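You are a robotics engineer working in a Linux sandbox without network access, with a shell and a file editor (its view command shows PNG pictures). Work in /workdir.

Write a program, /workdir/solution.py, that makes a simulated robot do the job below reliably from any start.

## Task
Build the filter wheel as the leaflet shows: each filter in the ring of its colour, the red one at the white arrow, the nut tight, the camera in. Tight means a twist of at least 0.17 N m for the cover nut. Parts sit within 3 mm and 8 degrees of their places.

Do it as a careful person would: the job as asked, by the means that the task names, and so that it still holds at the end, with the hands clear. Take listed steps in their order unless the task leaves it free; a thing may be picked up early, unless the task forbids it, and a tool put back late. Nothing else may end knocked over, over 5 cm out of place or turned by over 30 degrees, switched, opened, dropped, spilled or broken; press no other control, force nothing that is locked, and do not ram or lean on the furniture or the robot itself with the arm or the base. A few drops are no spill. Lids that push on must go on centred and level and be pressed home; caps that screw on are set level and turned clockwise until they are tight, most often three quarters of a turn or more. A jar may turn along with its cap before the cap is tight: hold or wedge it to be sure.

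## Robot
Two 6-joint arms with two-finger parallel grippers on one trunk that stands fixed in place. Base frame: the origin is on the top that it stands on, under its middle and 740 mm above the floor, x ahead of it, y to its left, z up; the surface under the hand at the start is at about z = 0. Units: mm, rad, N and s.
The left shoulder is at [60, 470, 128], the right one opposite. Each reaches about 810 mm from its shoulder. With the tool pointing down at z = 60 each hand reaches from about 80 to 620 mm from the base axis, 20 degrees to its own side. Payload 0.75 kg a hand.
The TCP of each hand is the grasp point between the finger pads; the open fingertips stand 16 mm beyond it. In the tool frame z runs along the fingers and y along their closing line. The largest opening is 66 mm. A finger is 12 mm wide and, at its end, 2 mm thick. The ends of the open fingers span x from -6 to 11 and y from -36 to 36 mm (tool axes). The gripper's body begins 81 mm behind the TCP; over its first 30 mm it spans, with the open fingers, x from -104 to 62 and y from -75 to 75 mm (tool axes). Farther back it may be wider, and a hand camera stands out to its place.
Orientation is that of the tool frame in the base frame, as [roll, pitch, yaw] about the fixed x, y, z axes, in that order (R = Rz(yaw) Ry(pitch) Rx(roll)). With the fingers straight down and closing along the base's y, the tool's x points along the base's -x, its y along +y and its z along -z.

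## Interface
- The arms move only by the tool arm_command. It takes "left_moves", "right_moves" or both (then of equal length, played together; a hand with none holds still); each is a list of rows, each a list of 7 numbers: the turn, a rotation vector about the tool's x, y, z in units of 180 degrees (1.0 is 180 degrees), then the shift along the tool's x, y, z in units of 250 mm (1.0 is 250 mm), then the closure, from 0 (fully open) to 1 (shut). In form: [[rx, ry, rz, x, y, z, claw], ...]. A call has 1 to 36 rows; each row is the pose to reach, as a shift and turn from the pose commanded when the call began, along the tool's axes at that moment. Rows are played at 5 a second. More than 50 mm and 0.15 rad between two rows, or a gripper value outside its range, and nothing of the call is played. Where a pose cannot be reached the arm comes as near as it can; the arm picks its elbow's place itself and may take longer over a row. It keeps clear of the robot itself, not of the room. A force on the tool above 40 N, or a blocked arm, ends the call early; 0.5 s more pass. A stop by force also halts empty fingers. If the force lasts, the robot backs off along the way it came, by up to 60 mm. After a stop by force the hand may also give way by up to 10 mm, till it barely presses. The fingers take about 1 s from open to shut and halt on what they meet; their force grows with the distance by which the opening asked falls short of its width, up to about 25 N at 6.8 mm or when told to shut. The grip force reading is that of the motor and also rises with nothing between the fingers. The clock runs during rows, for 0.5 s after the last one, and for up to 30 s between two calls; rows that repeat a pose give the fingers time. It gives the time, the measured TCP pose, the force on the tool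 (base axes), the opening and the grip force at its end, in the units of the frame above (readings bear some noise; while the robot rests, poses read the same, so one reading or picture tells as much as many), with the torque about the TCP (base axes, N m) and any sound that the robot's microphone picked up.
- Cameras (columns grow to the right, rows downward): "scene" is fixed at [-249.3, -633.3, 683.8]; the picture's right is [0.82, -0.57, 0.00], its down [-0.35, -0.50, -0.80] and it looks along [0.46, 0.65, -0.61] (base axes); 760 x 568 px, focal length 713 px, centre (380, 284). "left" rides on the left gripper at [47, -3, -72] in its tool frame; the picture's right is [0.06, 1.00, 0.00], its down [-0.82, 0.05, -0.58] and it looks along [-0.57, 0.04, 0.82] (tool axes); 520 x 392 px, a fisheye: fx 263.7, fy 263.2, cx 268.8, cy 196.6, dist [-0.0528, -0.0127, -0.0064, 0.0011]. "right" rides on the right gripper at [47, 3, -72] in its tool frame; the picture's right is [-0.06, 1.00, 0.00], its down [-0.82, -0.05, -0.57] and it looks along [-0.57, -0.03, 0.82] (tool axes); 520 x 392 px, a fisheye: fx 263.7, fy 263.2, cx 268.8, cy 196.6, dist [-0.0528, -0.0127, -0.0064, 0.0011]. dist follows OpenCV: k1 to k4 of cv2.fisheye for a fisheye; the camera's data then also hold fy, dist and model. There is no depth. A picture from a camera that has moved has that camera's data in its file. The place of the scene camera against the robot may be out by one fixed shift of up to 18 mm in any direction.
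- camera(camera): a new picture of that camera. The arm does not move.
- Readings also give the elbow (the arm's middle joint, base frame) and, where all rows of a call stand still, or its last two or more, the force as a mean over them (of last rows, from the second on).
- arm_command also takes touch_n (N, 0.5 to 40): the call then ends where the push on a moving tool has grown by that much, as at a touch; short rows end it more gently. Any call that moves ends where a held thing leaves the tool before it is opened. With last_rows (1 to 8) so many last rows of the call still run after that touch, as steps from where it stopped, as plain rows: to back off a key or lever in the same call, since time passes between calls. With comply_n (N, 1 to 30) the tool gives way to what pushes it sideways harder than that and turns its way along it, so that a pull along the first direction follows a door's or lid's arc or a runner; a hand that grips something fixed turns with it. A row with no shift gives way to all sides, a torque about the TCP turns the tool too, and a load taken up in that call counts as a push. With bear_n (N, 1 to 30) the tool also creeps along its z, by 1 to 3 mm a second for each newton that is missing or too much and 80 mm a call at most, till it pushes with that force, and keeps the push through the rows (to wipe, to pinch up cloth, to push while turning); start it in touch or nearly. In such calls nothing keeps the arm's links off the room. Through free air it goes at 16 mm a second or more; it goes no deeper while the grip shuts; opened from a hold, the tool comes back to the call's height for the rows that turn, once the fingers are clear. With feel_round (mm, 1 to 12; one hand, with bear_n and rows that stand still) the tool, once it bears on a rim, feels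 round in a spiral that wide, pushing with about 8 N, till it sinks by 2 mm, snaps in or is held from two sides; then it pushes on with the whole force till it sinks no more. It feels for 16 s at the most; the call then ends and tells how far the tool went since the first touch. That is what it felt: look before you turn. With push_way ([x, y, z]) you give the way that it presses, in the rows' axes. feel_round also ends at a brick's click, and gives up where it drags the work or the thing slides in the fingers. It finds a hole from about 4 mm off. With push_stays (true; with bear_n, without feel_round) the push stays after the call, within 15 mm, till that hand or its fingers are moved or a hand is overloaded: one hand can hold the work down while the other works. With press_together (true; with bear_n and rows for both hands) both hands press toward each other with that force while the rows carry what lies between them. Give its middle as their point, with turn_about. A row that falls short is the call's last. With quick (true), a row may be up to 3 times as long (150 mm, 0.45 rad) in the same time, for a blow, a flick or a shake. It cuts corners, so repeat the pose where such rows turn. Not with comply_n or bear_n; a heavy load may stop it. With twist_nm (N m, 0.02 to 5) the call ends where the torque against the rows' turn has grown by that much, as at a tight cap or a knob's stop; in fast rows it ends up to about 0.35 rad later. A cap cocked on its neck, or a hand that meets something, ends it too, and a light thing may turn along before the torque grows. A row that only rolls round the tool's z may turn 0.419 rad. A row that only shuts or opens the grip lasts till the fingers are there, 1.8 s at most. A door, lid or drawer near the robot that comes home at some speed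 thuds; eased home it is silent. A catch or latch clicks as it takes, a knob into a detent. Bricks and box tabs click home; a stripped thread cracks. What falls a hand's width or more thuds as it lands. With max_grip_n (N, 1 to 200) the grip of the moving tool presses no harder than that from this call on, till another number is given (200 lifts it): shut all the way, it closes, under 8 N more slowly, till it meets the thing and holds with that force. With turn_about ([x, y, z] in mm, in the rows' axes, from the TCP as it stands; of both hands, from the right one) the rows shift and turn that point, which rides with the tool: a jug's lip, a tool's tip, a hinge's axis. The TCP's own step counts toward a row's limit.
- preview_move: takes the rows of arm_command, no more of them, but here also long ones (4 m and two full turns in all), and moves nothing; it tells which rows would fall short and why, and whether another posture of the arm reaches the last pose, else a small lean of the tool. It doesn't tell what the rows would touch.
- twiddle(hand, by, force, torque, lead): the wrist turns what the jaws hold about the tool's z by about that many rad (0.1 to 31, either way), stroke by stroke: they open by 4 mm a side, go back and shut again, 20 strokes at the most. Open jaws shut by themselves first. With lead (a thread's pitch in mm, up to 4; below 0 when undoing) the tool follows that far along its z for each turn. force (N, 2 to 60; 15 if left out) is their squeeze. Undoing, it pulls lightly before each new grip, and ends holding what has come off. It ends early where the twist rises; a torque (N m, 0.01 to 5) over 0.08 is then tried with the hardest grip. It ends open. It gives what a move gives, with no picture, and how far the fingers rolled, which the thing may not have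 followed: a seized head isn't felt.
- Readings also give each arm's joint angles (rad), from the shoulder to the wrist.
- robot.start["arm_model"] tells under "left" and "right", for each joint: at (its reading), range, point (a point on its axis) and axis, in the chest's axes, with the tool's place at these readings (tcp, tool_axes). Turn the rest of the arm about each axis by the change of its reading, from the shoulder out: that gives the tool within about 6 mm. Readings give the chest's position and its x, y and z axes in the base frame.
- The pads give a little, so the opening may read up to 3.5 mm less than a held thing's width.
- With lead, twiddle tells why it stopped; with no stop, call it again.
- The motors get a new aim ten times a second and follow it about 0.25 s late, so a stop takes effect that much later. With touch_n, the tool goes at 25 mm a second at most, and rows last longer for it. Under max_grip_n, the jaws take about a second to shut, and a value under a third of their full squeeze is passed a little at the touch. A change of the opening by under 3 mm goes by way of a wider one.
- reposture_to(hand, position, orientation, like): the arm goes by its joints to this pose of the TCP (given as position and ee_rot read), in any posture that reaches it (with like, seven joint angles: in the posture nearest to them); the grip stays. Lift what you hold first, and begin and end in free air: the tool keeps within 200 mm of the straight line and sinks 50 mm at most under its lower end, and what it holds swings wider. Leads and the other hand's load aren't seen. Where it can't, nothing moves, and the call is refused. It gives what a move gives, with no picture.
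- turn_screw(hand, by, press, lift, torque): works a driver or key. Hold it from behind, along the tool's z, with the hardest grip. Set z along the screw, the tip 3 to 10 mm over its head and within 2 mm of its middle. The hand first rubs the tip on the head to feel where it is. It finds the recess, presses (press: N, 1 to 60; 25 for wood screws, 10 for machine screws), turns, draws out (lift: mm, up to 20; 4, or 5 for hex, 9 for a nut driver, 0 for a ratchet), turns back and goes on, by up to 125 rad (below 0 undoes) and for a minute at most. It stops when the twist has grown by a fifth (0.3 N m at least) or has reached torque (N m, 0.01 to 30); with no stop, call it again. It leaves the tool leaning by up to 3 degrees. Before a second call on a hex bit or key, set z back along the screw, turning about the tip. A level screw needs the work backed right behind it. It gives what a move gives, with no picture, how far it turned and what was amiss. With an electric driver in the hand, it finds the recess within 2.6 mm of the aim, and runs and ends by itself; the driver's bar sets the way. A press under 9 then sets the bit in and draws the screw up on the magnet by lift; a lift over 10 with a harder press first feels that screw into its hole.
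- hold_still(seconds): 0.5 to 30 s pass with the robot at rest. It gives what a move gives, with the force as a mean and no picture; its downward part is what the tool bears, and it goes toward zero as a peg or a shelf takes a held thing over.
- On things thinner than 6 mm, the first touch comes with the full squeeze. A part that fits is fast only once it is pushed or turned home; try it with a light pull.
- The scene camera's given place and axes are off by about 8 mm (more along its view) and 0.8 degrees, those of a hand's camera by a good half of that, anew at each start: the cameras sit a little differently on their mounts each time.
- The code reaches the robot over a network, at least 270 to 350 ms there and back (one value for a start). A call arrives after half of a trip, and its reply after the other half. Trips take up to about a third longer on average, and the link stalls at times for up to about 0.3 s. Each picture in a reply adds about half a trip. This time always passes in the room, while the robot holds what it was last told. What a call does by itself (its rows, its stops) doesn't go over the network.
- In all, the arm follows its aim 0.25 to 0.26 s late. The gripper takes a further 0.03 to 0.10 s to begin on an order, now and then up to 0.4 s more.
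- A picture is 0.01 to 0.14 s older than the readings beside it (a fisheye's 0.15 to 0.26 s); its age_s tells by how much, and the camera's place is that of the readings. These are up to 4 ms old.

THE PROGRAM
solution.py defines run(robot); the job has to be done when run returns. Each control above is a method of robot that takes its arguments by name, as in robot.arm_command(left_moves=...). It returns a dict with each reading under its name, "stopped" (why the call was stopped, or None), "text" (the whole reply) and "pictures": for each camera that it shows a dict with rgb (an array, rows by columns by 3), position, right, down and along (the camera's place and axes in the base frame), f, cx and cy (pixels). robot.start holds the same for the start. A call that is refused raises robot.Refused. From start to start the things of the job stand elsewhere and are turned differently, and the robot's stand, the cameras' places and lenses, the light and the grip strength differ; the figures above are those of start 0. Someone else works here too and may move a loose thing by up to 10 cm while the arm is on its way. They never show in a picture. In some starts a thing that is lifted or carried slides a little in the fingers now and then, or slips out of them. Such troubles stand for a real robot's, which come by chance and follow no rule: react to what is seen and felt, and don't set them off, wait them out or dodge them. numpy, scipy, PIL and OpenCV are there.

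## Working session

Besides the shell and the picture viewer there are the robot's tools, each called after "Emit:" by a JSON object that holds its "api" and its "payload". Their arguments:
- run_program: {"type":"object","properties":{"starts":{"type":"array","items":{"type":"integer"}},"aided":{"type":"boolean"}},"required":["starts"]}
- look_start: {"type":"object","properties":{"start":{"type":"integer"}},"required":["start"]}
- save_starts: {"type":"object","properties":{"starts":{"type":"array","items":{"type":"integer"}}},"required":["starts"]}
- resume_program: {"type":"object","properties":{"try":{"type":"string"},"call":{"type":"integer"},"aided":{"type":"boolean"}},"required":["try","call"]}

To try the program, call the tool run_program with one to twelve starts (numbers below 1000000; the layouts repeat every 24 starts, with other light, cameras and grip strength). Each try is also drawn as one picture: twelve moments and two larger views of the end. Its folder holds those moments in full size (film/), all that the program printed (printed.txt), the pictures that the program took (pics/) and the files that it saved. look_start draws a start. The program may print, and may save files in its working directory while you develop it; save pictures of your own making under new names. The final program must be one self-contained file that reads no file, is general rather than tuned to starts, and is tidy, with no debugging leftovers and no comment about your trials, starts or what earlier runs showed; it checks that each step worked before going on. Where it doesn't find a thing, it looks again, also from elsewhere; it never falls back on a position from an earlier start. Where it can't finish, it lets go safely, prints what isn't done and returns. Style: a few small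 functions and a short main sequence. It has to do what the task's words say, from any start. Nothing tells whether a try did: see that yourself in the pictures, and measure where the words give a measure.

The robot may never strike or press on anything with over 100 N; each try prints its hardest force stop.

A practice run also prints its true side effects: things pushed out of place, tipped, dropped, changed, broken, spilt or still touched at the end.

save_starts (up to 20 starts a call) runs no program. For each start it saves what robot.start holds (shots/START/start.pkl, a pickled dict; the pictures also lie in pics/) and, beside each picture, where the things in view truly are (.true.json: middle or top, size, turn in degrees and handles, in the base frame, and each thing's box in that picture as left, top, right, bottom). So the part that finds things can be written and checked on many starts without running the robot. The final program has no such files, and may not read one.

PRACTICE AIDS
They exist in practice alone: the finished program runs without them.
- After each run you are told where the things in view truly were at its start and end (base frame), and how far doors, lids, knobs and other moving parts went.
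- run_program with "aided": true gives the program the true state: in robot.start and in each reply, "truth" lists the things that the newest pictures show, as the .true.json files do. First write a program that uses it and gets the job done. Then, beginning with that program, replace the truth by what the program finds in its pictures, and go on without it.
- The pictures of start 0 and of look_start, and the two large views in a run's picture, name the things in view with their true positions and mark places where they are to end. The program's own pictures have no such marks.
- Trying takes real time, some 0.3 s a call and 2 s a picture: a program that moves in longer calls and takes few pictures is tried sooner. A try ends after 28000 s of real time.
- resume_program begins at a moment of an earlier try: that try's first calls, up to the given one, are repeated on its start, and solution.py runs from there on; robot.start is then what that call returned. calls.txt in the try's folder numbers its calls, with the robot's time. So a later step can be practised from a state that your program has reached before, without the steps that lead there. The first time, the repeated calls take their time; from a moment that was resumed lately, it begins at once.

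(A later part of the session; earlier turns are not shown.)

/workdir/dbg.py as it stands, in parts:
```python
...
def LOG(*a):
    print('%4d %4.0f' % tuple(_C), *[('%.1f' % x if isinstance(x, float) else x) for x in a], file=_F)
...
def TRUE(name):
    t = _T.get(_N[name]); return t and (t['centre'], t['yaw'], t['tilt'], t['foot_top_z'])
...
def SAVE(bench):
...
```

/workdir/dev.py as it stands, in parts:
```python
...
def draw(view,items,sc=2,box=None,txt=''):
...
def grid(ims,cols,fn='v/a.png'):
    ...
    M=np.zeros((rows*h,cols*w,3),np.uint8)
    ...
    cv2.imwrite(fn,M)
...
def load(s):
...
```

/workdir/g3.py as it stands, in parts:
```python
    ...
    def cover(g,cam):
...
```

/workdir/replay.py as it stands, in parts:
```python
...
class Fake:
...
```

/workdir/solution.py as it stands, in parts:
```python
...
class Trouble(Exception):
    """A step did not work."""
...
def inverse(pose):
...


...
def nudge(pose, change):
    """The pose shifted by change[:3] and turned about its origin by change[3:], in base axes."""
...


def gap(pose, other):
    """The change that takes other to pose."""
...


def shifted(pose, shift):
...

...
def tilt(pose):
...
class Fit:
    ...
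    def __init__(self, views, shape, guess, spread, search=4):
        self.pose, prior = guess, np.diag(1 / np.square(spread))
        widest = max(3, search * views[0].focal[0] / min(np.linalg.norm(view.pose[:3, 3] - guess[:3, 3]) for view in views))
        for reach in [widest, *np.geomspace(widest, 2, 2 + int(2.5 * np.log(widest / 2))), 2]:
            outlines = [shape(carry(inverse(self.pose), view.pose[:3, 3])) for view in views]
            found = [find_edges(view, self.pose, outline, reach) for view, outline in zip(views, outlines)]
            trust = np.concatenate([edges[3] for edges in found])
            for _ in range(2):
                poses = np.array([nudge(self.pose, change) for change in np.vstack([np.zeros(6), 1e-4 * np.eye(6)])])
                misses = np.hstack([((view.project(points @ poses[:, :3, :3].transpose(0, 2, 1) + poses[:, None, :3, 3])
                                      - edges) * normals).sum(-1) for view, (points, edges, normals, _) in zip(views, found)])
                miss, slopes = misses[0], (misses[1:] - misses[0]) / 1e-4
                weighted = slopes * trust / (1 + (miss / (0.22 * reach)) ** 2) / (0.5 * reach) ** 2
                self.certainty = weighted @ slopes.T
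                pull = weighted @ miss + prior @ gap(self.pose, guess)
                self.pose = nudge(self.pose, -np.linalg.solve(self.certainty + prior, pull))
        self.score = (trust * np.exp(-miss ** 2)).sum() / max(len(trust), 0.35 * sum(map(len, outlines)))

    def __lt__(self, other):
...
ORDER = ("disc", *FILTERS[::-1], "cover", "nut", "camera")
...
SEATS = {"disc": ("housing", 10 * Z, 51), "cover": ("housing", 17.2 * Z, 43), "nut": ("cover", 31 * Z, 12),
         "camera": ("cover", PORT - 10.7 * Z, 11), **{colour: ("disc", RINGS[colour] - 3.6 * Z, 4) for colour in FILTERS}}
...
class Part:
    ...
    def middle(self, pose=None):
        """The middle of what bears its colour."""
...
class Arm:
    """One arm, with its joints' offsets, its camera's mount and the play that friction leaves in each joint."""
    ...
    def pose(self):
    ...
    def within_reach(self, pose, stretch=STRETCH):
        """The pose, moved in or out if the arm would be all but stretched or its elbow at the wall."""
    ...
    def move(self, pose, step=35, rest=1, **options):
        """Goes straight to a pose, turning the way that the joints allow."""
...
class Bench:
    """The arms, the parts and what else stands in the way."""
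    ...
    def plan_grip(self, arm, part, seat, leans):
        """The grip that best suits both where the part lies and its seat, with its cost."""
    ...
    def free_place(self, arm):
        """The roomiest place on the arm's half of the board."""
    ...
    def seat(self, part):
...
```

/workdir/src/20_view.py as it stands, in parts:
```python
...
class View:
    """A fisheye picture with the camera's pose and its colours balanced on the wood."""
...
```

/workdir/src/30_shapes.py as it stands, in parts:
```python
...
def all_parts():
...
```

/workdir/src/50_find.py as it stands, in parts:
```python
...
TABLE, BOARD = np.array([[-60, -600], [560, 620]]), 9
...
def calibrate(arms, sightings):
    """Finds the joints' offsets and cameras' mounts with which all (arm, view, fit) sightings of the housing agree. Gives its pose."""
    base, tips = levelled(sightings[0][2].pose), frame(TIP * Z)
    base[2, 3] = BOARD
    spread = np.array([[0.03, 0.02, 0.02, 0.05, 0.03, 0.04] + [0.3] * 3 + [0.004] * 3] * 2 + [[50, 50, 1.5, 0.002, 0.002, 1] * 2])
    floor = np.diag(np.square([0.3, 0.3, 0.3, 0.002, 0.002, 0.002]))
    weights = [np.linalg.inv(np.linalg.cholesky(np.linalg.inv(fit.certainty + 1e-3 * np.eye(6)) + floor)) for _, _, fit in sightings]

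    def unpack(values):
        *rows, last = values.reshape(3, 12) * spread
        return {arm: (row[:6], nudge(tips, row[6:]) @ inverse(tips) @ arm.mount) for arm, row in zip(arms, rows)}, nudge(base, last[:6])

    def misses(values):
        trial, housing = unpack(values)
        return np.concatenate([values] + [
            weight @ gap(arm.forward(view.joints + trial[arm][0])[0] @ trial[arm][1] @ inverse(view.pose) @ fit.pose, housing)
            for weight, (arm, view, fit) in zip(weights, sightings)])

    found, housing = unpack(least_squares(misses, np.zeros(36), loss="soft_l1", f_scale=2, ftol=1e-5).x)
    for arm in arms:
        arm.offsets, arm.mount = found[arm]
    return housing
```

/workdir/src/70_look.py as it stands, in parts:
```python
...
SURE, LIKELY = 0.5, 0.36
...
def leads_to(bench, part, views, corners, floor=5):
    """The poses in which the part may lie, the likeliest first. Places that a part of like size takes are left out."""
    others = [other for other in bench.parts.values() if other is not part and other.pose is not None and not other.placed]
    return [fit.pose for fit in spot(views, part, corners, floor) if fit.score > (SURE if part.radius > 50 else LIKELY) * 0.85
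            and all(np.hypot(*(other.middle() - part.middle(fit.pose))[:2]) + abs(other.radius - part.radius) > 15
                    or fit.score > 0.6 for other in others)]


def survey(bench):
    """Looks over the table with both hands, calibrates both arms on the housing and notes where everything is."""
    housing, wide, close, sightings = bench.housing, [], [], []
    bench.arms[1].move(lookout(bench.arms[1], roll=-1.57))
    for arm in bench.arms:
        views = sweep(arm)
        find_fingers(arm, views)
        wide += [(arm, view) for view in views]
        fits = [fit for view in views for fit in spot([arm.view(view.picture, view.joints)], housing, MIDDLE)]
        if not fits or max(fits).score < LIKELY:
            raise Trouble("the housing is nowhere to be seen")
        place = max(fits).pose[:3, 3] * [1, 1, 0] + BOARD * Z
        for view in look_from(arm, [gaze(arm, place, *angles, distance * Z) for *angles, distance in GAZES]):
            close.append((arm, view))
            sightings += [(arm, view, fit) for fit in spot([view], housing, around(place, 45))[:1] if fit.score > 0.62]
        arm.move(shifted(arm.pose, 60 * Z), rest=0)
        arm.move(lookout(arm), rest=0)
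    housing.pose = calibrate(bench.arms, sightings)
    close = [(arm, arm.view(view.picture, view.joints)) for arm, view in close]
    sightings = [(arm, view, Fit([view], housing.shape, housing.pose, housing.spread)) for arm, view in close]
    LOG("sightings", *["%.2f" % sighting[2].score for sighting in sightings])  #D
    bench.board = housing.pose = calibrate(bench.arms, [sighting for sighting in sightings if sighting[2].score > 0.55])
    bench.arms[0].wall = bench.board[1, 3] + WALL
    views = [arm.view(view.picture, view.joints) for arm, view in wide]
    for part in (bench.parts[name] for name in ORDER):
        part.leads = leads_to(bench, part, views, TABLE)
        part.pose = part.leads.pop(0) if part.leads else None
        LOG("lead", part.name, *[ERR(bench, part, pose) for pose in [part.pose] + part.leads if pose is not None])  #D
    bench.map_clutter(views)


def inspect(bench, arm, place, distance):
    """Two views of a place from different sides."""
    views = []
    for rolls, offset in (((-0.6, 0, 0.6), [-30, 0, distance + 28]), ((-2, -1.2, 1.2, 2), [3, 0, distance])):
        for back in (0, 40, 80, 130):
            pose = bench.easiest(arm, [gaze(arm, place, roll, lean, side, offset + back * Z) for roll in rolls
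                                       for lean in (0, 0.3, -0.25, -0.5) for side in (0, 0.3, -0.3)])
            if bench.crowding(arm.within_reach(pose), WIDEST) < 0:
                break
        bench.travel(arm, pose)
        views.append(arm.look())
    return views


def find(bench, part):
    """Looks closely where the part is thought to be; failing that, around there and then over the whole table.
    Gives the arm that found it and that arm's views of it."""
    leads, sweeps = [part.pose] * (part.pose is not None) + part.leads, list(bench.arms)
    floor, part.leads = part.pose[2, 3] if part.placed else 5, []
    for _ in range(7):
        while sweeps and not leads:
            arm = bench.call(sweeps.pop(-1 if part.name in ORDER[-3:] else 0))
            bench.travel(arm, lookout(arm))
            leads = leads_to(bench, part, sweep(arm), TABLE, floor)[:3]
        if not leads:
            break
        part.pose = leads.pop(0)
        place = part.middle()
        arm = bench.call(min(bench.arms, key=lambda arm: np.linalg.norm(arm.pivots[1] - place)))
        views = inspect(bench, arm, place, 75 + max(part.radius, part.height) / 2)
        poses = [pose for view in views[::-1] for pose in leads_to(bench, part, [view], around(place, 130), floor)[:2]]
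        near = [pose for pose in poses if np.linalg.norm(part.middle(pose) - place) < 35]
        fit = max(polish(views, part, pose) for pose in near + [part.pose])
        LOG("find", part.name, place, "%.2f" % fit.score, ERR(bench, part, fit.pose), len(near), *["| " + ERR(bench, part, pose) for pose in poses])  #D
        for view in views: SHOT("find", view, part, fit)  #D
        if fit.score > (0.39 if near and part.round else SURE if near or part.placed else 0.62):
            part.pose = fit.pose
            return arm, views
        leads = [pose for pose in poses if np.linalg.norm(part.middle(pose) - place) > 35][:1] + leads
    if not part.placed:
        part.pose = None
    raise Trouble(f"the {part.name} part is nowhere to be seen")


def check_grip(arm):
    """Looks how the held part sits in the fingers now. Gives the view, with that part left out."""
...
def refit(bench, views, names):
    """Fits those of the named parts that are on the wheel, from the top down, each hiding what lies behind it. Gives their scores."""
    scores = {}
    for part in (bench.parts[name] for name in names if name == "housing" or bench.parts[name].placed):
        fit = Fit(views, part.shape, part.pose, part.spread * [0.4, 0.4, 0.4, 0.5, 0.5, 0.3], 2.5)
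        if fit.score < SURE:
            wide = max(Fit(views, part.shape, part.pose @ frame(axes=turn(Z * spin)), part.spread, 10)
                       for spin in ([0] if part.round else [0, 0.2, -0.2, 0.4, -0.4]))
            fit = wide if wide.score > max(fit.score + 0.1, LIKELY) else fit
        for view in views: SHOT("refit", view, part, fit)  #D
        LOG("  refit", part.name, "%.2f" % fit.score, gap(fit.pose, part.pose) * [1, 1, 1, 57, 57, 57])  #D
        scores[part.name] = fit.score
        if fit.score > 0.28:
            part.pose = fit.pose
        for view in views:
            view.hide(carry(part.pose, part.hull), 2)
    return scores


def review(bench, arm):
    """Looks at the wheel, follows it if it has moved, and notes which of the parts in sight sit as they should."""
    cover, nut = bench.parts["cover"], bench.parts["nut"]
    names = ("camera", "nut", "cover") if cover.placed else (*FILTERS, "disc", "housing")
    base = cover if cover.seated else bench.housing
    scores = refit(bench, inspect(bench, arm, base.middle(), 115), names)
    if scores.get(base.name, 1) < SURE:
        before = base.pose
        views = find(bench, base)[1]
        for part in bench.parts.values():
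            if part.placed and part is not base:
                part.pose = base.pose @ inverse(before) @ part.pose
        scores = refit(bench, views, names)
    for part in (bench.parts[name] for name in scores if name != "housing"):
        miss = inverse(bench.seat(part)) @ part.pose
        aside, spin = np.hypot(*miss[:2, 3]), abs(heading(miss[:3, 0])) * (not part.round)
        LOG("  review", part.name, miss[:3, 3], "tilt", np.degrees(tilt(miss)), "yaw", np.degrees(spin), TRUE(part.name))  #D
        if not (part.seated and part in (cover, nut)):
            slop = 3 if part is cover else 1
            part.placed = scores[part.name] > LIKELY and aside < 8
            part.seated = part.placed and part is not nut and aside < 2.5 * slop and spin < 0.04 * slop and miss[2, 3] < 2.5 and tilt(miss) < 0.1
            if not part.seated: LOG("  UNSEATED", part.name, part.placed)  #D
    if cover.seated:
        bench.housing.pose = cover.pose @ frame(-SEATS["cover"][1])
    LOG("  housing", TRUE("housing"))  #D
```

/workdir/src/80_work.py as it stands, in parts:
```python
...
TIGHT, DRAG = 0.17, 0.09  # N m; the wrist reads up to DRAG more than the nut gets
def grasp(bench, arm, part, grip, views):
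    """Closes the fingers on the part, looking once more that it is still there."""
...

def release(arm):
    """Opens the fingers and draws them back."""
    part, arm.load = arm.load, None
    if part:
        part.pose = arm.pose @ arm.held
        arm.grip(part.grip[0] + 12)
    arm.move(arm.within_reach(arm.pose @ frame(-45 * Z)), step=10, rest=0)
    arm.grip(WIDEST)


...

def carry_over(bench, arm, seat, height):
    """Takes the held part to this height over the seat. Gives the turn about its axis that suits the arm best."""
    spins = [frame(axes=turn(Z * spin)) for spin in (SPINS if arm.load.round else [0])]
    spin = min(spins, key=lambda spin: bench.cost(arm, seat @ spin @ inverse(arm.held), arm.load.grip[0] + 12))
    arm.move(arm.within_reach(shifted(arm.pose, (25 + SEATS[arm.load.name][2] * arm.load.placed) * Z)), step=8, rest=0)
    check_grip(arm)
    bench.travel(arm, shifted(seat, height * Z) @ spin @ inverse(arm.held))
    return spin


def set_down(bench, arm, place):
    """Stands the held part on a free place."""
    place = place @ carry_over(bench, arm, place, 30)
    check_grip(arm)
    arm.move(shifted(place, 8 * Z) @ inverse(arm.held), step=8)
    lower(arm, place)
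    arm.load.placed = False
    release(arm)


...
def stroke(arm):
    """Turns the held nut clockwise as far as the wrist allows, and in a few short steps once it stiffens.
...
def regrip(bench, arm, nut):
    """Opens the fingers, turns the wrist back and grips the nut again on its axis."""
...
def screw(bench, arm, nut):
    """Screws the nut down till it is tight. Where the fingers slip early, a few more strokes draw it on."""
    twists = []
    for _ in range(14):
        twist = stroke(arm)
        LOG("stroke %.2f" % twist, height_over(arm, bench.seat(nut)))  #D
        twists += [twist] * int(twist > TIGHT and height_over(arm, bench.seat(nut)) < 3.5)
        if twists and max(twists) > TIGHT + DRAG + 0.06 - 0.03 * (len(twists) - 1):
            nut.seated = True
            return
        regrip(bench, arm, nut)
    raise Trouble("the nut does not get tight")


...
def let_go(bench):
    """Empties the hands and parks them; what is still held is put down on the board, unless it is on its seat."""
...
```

```bash
cd /workdir && python3 - <<'E'
def sub(fn,*pairs):
    s=open(fn).read()
    for a,b in pairs:
        assert a in s,(fn,a)
        s=s.replace(a,b)
    open(fn,'w').write(s)
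sub('src/70_look.py',
('''        if fit.score < SURE:
            wide''','''        if fit.score < 0.62:
            wide'''),
('''    base = cover if cover.seated else bench.housing
''','''    base = cover if cover.placed else bench.housing
'''),
('''    if scores.get(base.name, 1) < SURE:
        before = base.pose
        views = find(bench, base)[1]
        for part in bench.parts.values():
            if part.placed and part is not base:
                part.pose = base.pose @ inverse(before) @ part.pose
''','''    if scores[base.name] < SURE:
        before, views = base.pose, find(bench, base)[1]
        change = gap(base.pose, before) * [1, 1, 0, 0, 0, 1]
        for part in bench.parts.values():
            if part.placed and part is not base:
                part.pose = nudge(before, change) @ inverse(before) @ part.pose
'''),
('''for name in names if name == "housing" or bench.parts[name].placed):''','''for name in names if bench.parts[name].placed):'''),
('''            part.placed = scores[part.name] > LIKELY and aside < 8
''','''            part.placed = scores[part.name] > LIKELY and aside < 8 and miss[2, 3] > -7
'''),
('''    bench.arms[0].wall =''','''    housing.placed, bench.arms[0].wall = True,'''),
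('''        fits = [fit for view in views for fit''','''        fits = [fit for view in views[2:8] for fit'''),
('''    floor, part.leads = part.pose[2, 3] if part.placed else 5, []''','''    floor, part.leads, last = part.pose[2, 3] if part.placed else 5, [], part.pose if part.placed else None'''),
('''    if not part.placed:
        part.pose = None
    raise''','''    part.pose = last
    raise'''),
('''if other is not part and other.pose is not None and not other.placed]''','''if other is not part and other.pose is not None]'''),
)
sub('src/50_find.py',('''    base, tips = levelled''','''    if min(sum(sighting[0] is arm for sighting in sightings) for arm in arms) < 3:
        raise Trouble("the housing is not seen well enough")
    base, tips = levelled'''))
sub('src/80_work.py',
('''        part.pose = arm.pose @ arm.held
        arm.grip(part.grip[0] + 12)
''','''        part.pose = arm.pose @ arm.held
        if arm.opening < 8 and not part.placed:
            part.pose[2, 3] = BOARD
        arm.grip(part.grip[0] + 12)
'''),
('''    arm.move(arm.within_reach(shifted(arm.pose, (25 + SEATS[arm.load.name][2] * arm.load.placed) * Z)), step=8, rest=0)
    check_grip(arm)
    bench.travel''','''    bench.travel'''),
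('''def carry_over(''','''def lift(arm, height):
    arm.move(arm.within_reach(shifted(arm.pose, height * Z)), step=8, rest=0)


def carry_over('''),
('''    place = place @ carry_over(bench, arm, place, 30)
    check_grip(arm)
''','''    lift(arm, 25 + SEATS[arm.load.name][2] * arm.load.placed)
    arm.load.placed = False
    place = place @ carry_over(bench, arm, place, 30)
    with contextlib.suppress(Trouble):
        check_grip(arm)
'''),
('''    arm.load.placed = False
    release(arm)
''','''    release(arm)
'''),
('''    if not part.placed:
        spin = carry_over''','''    if not part.placed:
        lift(arm, 25)
        check_grip(arm)
        spin = carry_over'''),
('''    twists = []
    for _ in range(14):
        twist = stroke(arm)
''','''    twists = []
    for _ in range(14):
        if arm.wound > 2 or twists or np.hypot(*arm.held[:2, 3]) > 2.5 or tilt(arm.held) < np.pi - 0.07:
            regrip(bench, arm, nut)
        twist = stroke(arm)
'''),
('''max(twists) > TIGHT + DRAG + 0.06 - 0.03 * (len(twists) - 1):
            nut.seated = True
            return
        regrip(bench, arm, nut)
''','''max(twists) > TIGHT + DRAG + 0.03 * max(3 - len(twists), -1):
            nut.seated = True
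            return
'''),
("if arm.wound > 2 or twists or","if twist is not None or arm.wound > 2 or"),
("    twists = []\n","    twist, twists = None, []\n"),
('''    try:
        survey(bench)
    except (Trouble, bench.refused) as trouble:
        print(f"Nothing is done: {trouble}")
        return
    todo = build(bench)
''','''    for _ in range(2):
        try:
            survey(bench)
            break
        except (Trouble, bench.refused) as trouble:
            print(f"Looking again: {trouble}")
    else:
        print("Not done:", ", ".join(ORDER))
        return
    todo = build(bench)
'''))
E
cat > stage.py <<'E'

def build(bench):
    for name in ('nut','camera'):
        part=bench.parts[name]
        for k in range(3):
            LOG("=====",name,k); SAVE(bench); bench.whim=2*k
            try:
                arm,views=find(bench,part)
                if tilt(part.pose)<0.3: LOG('upright',TRUE(name)); break
                cost, grip = bench.plan_grip(arm, part, bench.seat(part), [0] if part.name == "nut" else [0, 0.15, 0.3, 0.45])
                place = bench.free_place(arm)
                cost2, grip = bench.plan_grip(arm, part, place, np.arange(0, 1.2, 0.16))
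                LOG("cost",cost,"staging cost", cost2, "lean", np.degrees(np.pi - tilt(grip)), place[:3, 3])
                if cost2>70: raise Trouble('no room')
                grasp(bench, arm, part, grip, views)
                set_down(bench, arm, place)
            except (Trouble, bench.refused) as trouble:
                LOG("TROUBLE", trouble); let_go(bench)
    return []
E
./build.sh dbg.py stage.py; python3 -m pyflakes solution.py 2>/dev/null | head; export OMP_NUM_THREADS=1
cat > p1.py <<'E'
# offline planning check on surveyed layouts: grip costs for all parts
from replay import *
import dev
def job(d):
    dev.LOG=lambda *a:None; dev.ERR=lambda *a:''; Arm.move=fake_move
    f=Fake(d); f.Refused=KeyError; b=Bench(f); t0=time.time(); survey(b); out='%s %.0fs '%(d,time.time()-t0)
    for n in ORDER:
        p=b.parts[n]; arm=min(b.arms,key=lambda a:np.linalg.norm(a.pivots[1]-p.middle()))
        c,g=b.plan_grip(arm,p,b.seat(p),[0] if n=='nut' else [0,.15,.3,.45]); out+=' %s %.0f/%.0f(%d)'%(n,c,np.degrees(np.pi-tilt(g)),len(p.leads)); p.pose=b.seat(p)
    return out
if __name__=='__main__':
    from multiprocessing import Pool
    print('\n'.join(Pool(2).map(job,sys.argv[1:])))
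E
python3 p1.py runs/016_start2 runs/016_start8 runs/016_start10 runs/016_start13
```

```text
1249 solution.py
runs/016_start2 40s  disc 2/9(0) purple 3/0(0) blue 4/0(1) green 6/9(0) yellow 6/9(2) red 4/0(0) cover 1/0(0) nut 30/0(1) camera 0/0(0)
runs/016_start8 40s  disc 2/0(0) purple 3/0(0) blue 4/0(0) green 4/0(0) yellow 3/0(0) red 3/0(0) cover 3/9(0) nut 7/0(3) camera 1/9(0)
runs/016_start10 41s  disc 2/0(0) purple 3/0(0) blue 3/0(0) green 4/0(0) yellow 4/0(0) red 5/9(0) cover 1/0(0) nut 0/0(3) camera 0/0(0)
runs/016_start13 41s  disc 2/0(0) purple 3/0(0) blue 3/0(0) green 3/0(0) yellow 4/9(0) red 12/17(0) cover 2/9(0) nut 6/0(2) camera 1/9(0)
```

Emit:
{"api": "run_program", "payload": {"starts": [7,15,16], "aided": true}}

```text
start 7: the program ran to its end; ended at 340 s after 140 calls; force stops 1, the hardest at 41 N; side effects: none; picture: runs/021_start7/film.png
truly, at the start (base frame, mm): filter disc middle [285.0, 127.0, 20.0], turned -40.0 degrees; red filter middle [140.0, 365.0, 6.0], turned 89.0 degrees; yellow filter middle [91.0, 165.0, 6.0], turned -31.0 degrees; green filter middle [370.0, 249.0, 13.0], turned -20.0 degrees; blue filter middle [256.0, 257.0, 15.0], turned -73.0 degrees; purple filter middle [314.0, 369.0, 6.0], turned 162.0 degrees; wheel cover middle [123.0, -235.0, 21.0], turned 8.0 degrees; planet camera middle [416.0, -423.0, 19.0], turned 43.0 degrees; cover nut middle [205.0, -414.0, 13.0], turned 1.0 degrees; filter wheel leaflet middle [504.0, -33.0, 133.0], turned -95.0 degrees; wheel housing middle [265.0, -40.0, 39.0], turned -90.0 degrees; filter wheel board middle [265.0, -40.0, 5.0], turned -90.0 degrees; yellow plug middle [377.0, -466.0, 7.0], turned -92.0 degrees
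truly, at the end (base frame, mm): filter disc middle [285.0, 127.0, 20.0], turned -40.0 degrees; red filter middle [140.0, 365.0, 6.0], turned 89.0 degrees; yellow filter middle [91.0, 165.0, 6.0], turned -31.0 degrees; green filter middle [370.0, 249.0, 13.0], turned -20.0 degrees; blue filter middle [256.0, 257.0, 15.0], turned -73.0 degrees; purple filter middle [314.0, 369.0, 6.0], turned 162.0 degrees; wheel cover middle [123.0, -235.0, 21.0], turned 8.0 degrees; planet camera middle [416.0, -423.0, 19.0], turned 43.0 degrees; cover nut middle [294.0, -330.0, 17.0], turned -174.0 degrees; yellow plug middle [377.0, -530.0, 7.0], turned -90.0 degrees; yellow plug middle [377.0, -466.0, 7.0], turned -92.0 degrees; red plug middle [376.0, -591.0, 7.0], turned -90.0 degrees; yellow lead middle [263.0, -498.0, 3.0]; red plug middle [376.0, -655.0, 7.0], turned -90.0 degrees; red lead middle [263.0, -623.0, 3.0]; green plug middle [378.0, -716.0, 7.0], turned -90.0 degrees
The filter wheel is built.

start 15: the program ran to its end; ended at 254 s after 101 calls; force stops 0; side effects: none; picture: runs/021_start15/film.png
truly, at the start (base frame, mm): filter disc middle [285.0, 128.0, 20.0], turned -40.0 degrees; red filter middle [269.0, 400.0, 6.0], turned -73.0 degrees; yellow filter middle [193.0, 195.0, 15.0], turned -90.0 degrees; green filter middle [308.0, 271.0, 15.0], turned -21.0 degrees; blue filter middle [253.0, 238.0, 15.0], turned -90.0 degrees; purple filter middle [440.0, 223.0, 6.0], turned -171.0 degrees; wheel cover middle [269.0, -218.0, 25.0], turned -90.0 degrees; planet camera middle [418.0, -281.0, 19.0], turned 93.0 degrees; cover nut middle [225.0, -348.0, 17.0], turned 164.0 degrees; filter wheel leaflet middle [488.0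, -36.0, 133.0], turned -90.0 degrees; wheel housing middle [265.0, -40.0, 39.0], turned -90.0 degrees; filter wheel board middle [265.0, -40.0, 5.0], turned -90.0 degrees; yellow plug middle [378.0, -466.0, 7.0], turned -90.0 degrees; yellow lead middle [263.0, -498.0, 3.0]
truly, at the end (base frame, mm): filter disc middle [285.0, 128.0, 20.0], turned -40.0 degrees; red filter middle [269.0, 400.0, 6.0], turned -73.0 degrees; yellow filter middle [193.0, 195.0, 15.0], turned -90.0 degrees; green filter middle [308.0, 271.0, 15.0], turned -21.0 degrees; blue filter middle [253.0, 238.0, 15.0], turned -90.0 degrees; purple filter middle [440.0, 223.0, 6.0], turned -171.0 degrees; wheel cover middle [269.0, -218.0, 25.0], turned -90.0 degrees; planet camera middle [418.0, -281.0, 19.0], turned 93.0 degrees; cover nut middle [225.0, -348.0, 17.0], turned 164.0 degrees; yellow plug middle [378.0, -530.0, 7.0], turned -90.0 degrees; yellow plug middle [378.0, -466.0, 7.0], turned -90.0 degrees; red plug middle [376.0, -591.0, 7.0], turned -90.0 degrees; yellow lead middle [263.0, -498.0, 3.0]; red plug middle [376.0, -655.0, 7.0], turned -90.0 degrees; red lead middle [263.0, -623.0, 3.0]; green plug middle [378.0, -716.0, 7.0], turned -90.0 degrees
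The filter wheel is built.

start 16: the program ran to its end; ended at 255 s after 110 calls; force stops 0; side effects: none; picture: runs/021_start16/film.png
truly, at the start (base frame, mm): filter disc middle [285.0, 127.0, 20.0], turned -40.0 degrees; red filter middle [218.0, 307.0, 15.0], turned -121.0 degrees; yellow filter middle [193.0, 195.0, 15.0], turned -90.0 degrees; green filter middle [475.0, 198.0, 6.0], turned -42.0 degrees; blue filter middle [264.0, 252.0, 15.0], turned -69.0 degrees; purple filter middle [465.0, 273.0, 6.0], turned 75.0 degrees; wheel cover middle [229.0, -223.0, 25.0], turned -77.0 degrees; planet camera middle [303.0, -456.0, 21.0], turned 168.0 degrees; cover nut middle [231.0, -368.0, 17.0], turned 15.0 degrees; filter wheel leaflet middle [506.0, -96.0, 133.0], turned -90.0 degrees; wheel housing middle [264.0, -40.0, 39.0], turned -90.0 degrees; filter wheel board middle [265.0, -40.0, 5.0], turned -90.0 degrees; yellow plug middle [378.0, -466.0, 7.0], turned -90.0 degrees; yellow lead middle [263.0, -498.0, 3.0]
truly, at the end (base frame, mm): filter disc middle [285.0, 127.0, 20.0], turned -40.0 degrees; red filter middle [218.0, 307.0, 15.0], turned -121.0 degrees; yellow filter middle [193.0, 195.0, 15.0], turned -90.0 degrees; wheel cover middle [229.0, -223.0, 25.0], turned -77.0 degrees; planet camera middle [296.0, -330.0, 39.0], turned 127.0 degrees; cover nut middle [231.0, -368.0, 17.0], turned 15.0 degrees; yellow plug middle [377.0, -530.0, 7.0], turned -90.0 degrees; yellow plug middle [378.0, -466.0, 7.0], turned -90.0 degrees; red plug middle [376.0, -591.0, 7.0], turned -90.0 degrees; yellow lead middle [263.0, -498.0, 3.0]; red plug middle [376.0, -655.0, 7.0], turned -90.0 degrees; red lead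 middle [263.0, -623.0, 3.0]; green plug middle [378.0, -716.0, 7.0], turned -90.0 degrees; wiring chart middle [634.0, -810.0, 133.0], turned -90.0 degrees
The filter wheel is built.
```

```bash
cd /workdir; for d in runs/021_start*; do echo $d; grep -v "^ *73 .* lead [dprbgy]" $d/log.txt | cut -c1-250; done
```

```text
runs/021_start15
  73  156 sightings 0.72 0.63 0.84 0.86 0.53 0.75 0.73 0.93 0.90 0.85 0.86 0.81 0.90 0.88
  73  156 lead cover err [-7.7 -0.8  0.7] tilt 0.5/0
  73  156 lead nut err [-1.  -1.3 -5.8] tilt 12.6/0 err [ 156.  -117.     2.9] tilt 89.4/0 err [ 153.6 -181.5   -6.1] tilt 89.1/0 err [ 285.4 -224.6    3.9] tilt 101.1/0
  73  156 lead camera err [ 8.4  1.2 -9. ] tilt 86.2/90
  73  156 ===== nut 0
  77  190 find nut [ 219.7 -348.7   12.8] 0.86 err [ 4.4 -0.9 -0.5] tilt 1.7/0 2 | err [ 4.1 -0.9  0.2] tilt 1.7/0 | err [ -32.  -133.5    1.1] tilt 85.3/0 | err [ 5.  -0.6 -1.9] tilt 0.3/0 | err [ 112.4 -111.4   -0.4] tilt 107.4/0
  77  190 upright ([225.0, -348.0, 17.0], 164.0, 0, [9.0, 24.0])
  77  190 ===== camera 0
  82  203 find camera [ 426.3 -281.     9.3] 0.42 err [ 3.5  3.7 -0.2] tilt 89.4/90 2 | err [ 3.6  4.2 -0.9] tilt 90.0/90 | err [ 4.2  2.5 -0.5] tilt 94.8/90
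  82  203 cost 1519.1 staging cost 277.3 lean 55.0 [ 289.9 -350.2    8.4]
  82  203 TROUBLE no room
  85  215 ===== camera 1
  89  222 find camera [ 421.4 -278.5   18. ] 0.40 err [ 2.7  2.9 -0.1] tilt 95.3/90 2 | err [ 4.3  3.8 -2.8] tilt 92.7/90 | err [ 3.9  2.3 -1.1] tilt 92.7/90
  89  222 cost 1604.7 staging cost 347.3 lean 55.0 [ 289.9 -350.2    8.4]
  89  222 TROUBLE no room
  92  232 ===== camera 2
  96  241 find camera [ 420.7 -279.    17.6] 0.40 err [2.  2.2 2.6] tilt 92.8/90 2 | err [2.9 2.6 0.3] tilt 93.4/90 | err [3.9 3.7 0.3] tilt 93.1/90
  96  241 cost 1532.1 staging cost 222.8 lean 55.0 [ 289.9 -350.2    8.4]
  96  241 TROUBLE no room
 101  253 cpu 63.5
runs/021_start16
  73  152 sightings 0.83 0.78 0.82 0.81 0.43 0.77 0.81 0.84 0.89 0.86 0.89 0.80 0.83 0.81
  73  152 lead cover err [-9.7 -1.8  0.5] tilt 0.4/0
  73  152 lead nut err [-2.1 -1.5 -0.2] tilt 14.6/0
  73  152 lead camera err [-0.3  1.3  3.9] tilt 88.4/82
  73  152 ===== nut 0
  77  185 find nut [ 237.9 -368.9   17. ] 0.88 err [-1.   0.4 -0.2] tilt 2.0/0 2 | err [ 0.4 -0.  -2.4] tilt 6.3/0 | err [-0.7  0.6 -1.2] tilt 1.2/0
  77  185 upright ([231.0, -368.0, 17.0], 15.0, 0, [9.0, 24.0])
  77  185 ===== camera 0
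  81  196 find camera [ 312.1 -458.    23.1] 0.59 err [-1.3  0.6  0.5] tilt 84.1/82 2 | err [-1.5  1.7  2.2] tilt 87.4/82 | err [-1.7  0.9  1.6] tilt 85.6/82
  81  196 cost 148.5 staging cost 7.9 lean 36.7 [ 303.  -329.3    7.2]
  84  209 hover 0.54 0.52 err [-1.5  0.2  1.5] tilt 81.3/82
  89  218 at grip [-0.1  0.3 -0.   0.3  0.3 -0.1]
  91  220 in hand camera 0.45 [ 0.3 -0.   0.  -0.1  0.3 -0.3] open 35.7
  95  227 in hand camera 0.75 [-2.1  0.2  1.3 -0.1 -0.9 -0.4] open 35.7
  97  231     down 4.7 [-0.   0.3  4.5 -0.2 -0.1  0.2] [0.6, 0.7, 1.4]
  98  232     down 1.7 [ 0.5  0.6  2.6 -0.2 -0.1  0.3] [0.3, 0.0, 1.3]
  99  233     down -1.3 [ 0.5  0.4  0.1 -0.4 -0.1 -0. ] [-0.7, 0.5, 5.3]
 100  234     down -4.3 [ 0.5 -0.1 -0.1 -0.5 -0.2 -0.1] [-0.9, 2.2, 12.6]
 103  240 ===== camera 1
 107  248 find camera [ 303.4 -329.2   41.1] 0.65 err [-1.2  0.6 -0.9] tilt 1.0/0 2 | err [-1.4  0.7  1.4] tilt 0.7/0 | err [-1.5  0.1  1.1] tilt 1.5/0
 107  248 upright ([296.0, -330.0, 39.0], 127.0, 0, [9.0, 69.0])
 110  255 cpu 54.8
runs/021_start7
  73  158 sightings 0.85 0.83 0.79 0.79 0.46 0.86 0.79 0.92 0.94 0.86 0.90 0.81 0.87 0.92
  73  158 lead cover err [ 0.4 -9.7  2. ] tilt 4.7/5
  73  158 lead nut err [3.6 0.7 3.8] tilt 91.0/90 err [ 306.5 -159.7    4.4] tilt 97.7/90
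  73  158 lead camera err [ 1.4 -0.1 -0.2] tilt 90.1/90
  73  158 ===== nut 0
  77  192 find nut [ 218.1 -415.3   14.8] 0.73 err [ 1.9 -0.7  1.1] tilt 88.3/90 2 | err [ 1.8 -0.4  1.3] tilt 89.4/90 | err [ 0.7 -1.1  5.3] tilt 89.2/90
  77  192 cost 446.9 staging cost 46.6 lean 45.8 [ 303.9 -329.8    7. ]
  81  205 hover 0.77 0.80 err [ 1.6 -0.9  2. ] tilt 89.1/90
  91  220 at grip [ 1.  -4.5  2.2 -0.3 -0.1 -0.2]
  93  222 in hand nut 0.70 [ 0.8 -0.3  0.1 -0.4 -0.6 -2.3] open 23.2
  99  236 in hand nut 0.70 [-0.5 -0.1  0.6 -0.1 -1.4 -0.6] open 23.2
 101  239     down 4.9 [-0.8  0.8  5.3  0.1 -0.   0.1] [0.9, 0.3, 1.0]
 102  240     down 1.9 [-0.7  0.7  2.6  0.2 -0.1  0.2] [-1.0, 0.4, 4.5]
 103  242     down -1.1 [ 0.4  1.4  2.4  0.4 -0.6  0.1] [-1.9, -1.2, 9.2]
 106  247 ===== nut 1
 110  257 find nut [ 304.2 -328.5   18.9] 0.89 err [ 1.  -0.2  1.8] tilt 0.3/0 2 | err [ 1.1 -0.2  1.5] tilt 2.1/0 | err [1.2 0.2 0.5] tilt 0.5/0
 110  257 upright ([294.0, -330.0, 17.0], -174.0, 0, [9.0, 24.0])
 110  257 ===== camera 0
 114  268 find camera [ 429.6 -425.6   16.8] 0.58 err [ 1.9 -0.  -0.7] tilt 89.4/90 2 | err [ 1.6 -0.5 -1.6] tilt 90.0/90 | err [ 3.3 -0.5 -2.8] tilt 87.7/90
 114  268 cost 208.7 staging cost 11.3 lean 45.8 [ 303.7 -209.8    7. ]
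 116  281    > arm_command head pan, tilt: [-0.012, 1.11] stops so far: 1, the hardest at 41 N stopped in row 3 (right hand): the force on the tool passed its limit at 41 N (the readings are from after the stop); the commanded pose is now the measure
 116  281 TROUBLE the right hand was stopped in row 3 (right hand): the force on the tool passed its limit at 41 N (the readings are from after the stop); the commanded pose is now the measured one
 119  289 ===== camera 1
 123  295 find camera [ 430.1 -425.6   16.4] 0.55 err [1.  0.5 0.8] tilt 93.0/90 2 | err [0.8 0.5 0.1] tilt 92.9/90 | err [ 1.9  0.5 -0.4] tilt 91.6/90
 123  295 cost 237.4 staging cost 14.5 lean 45.8 [ 303.7 -209.8    7. ]
 125  304 hover 0.39 0.08 err [0.8 0.6 1.1] tilt 93.9/90
 125  304 TROUBLE the camera part is no longer where it was
 129  314 ===== camera 2
 133  320 find camera [ 429.2 -424.9   17.6] 0.47 err [1.2 0.2 1. ] tilt 90.8/90 2 | err [ 1.9  0.9 -0.6] tilt 91.6/90 | err [ 0.8 -0.1  0.9] tilt 91.8/90
 133  320 cost 219.4 staging cost 13.2 lean 45.8 [ 303.7 -209.8    7. ]
 135  329 hover 0.35 0.12 err [1.  0.2 1.3] tilt 91.0/90
 135  329 TROUBLE the camera part is no longer where it was
 140  340 cpu 69.2
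```

```bash
cd /workdir && export OMP_NUM_THREADS=1 && python3 - <<'E'
from dev import *
P=all_parts(); ims=[]
for d,tags in (('021_start7',('find','hover')),('021_start15',('find',))):
  L=[x for x in pickle.load(open(f'runs/{d}/shots.pkl','rb')) if x[1] in tags and x[2]=='camera']
  for c,tag,n,pic,pose,clear,fit in ([L[0],L[1],L[4],L[7]] if d.endswith('7') else L[:2]):
    v=View(pic,pose); v.clear=clear
    ims.append(draw(v,[(P[n].shape,fit[0])],sc=1,txt='%d %s %s %.2f'%(c,tag,n,fit[1])))
grid(ims,3)
E
```

```text
(no output)
```

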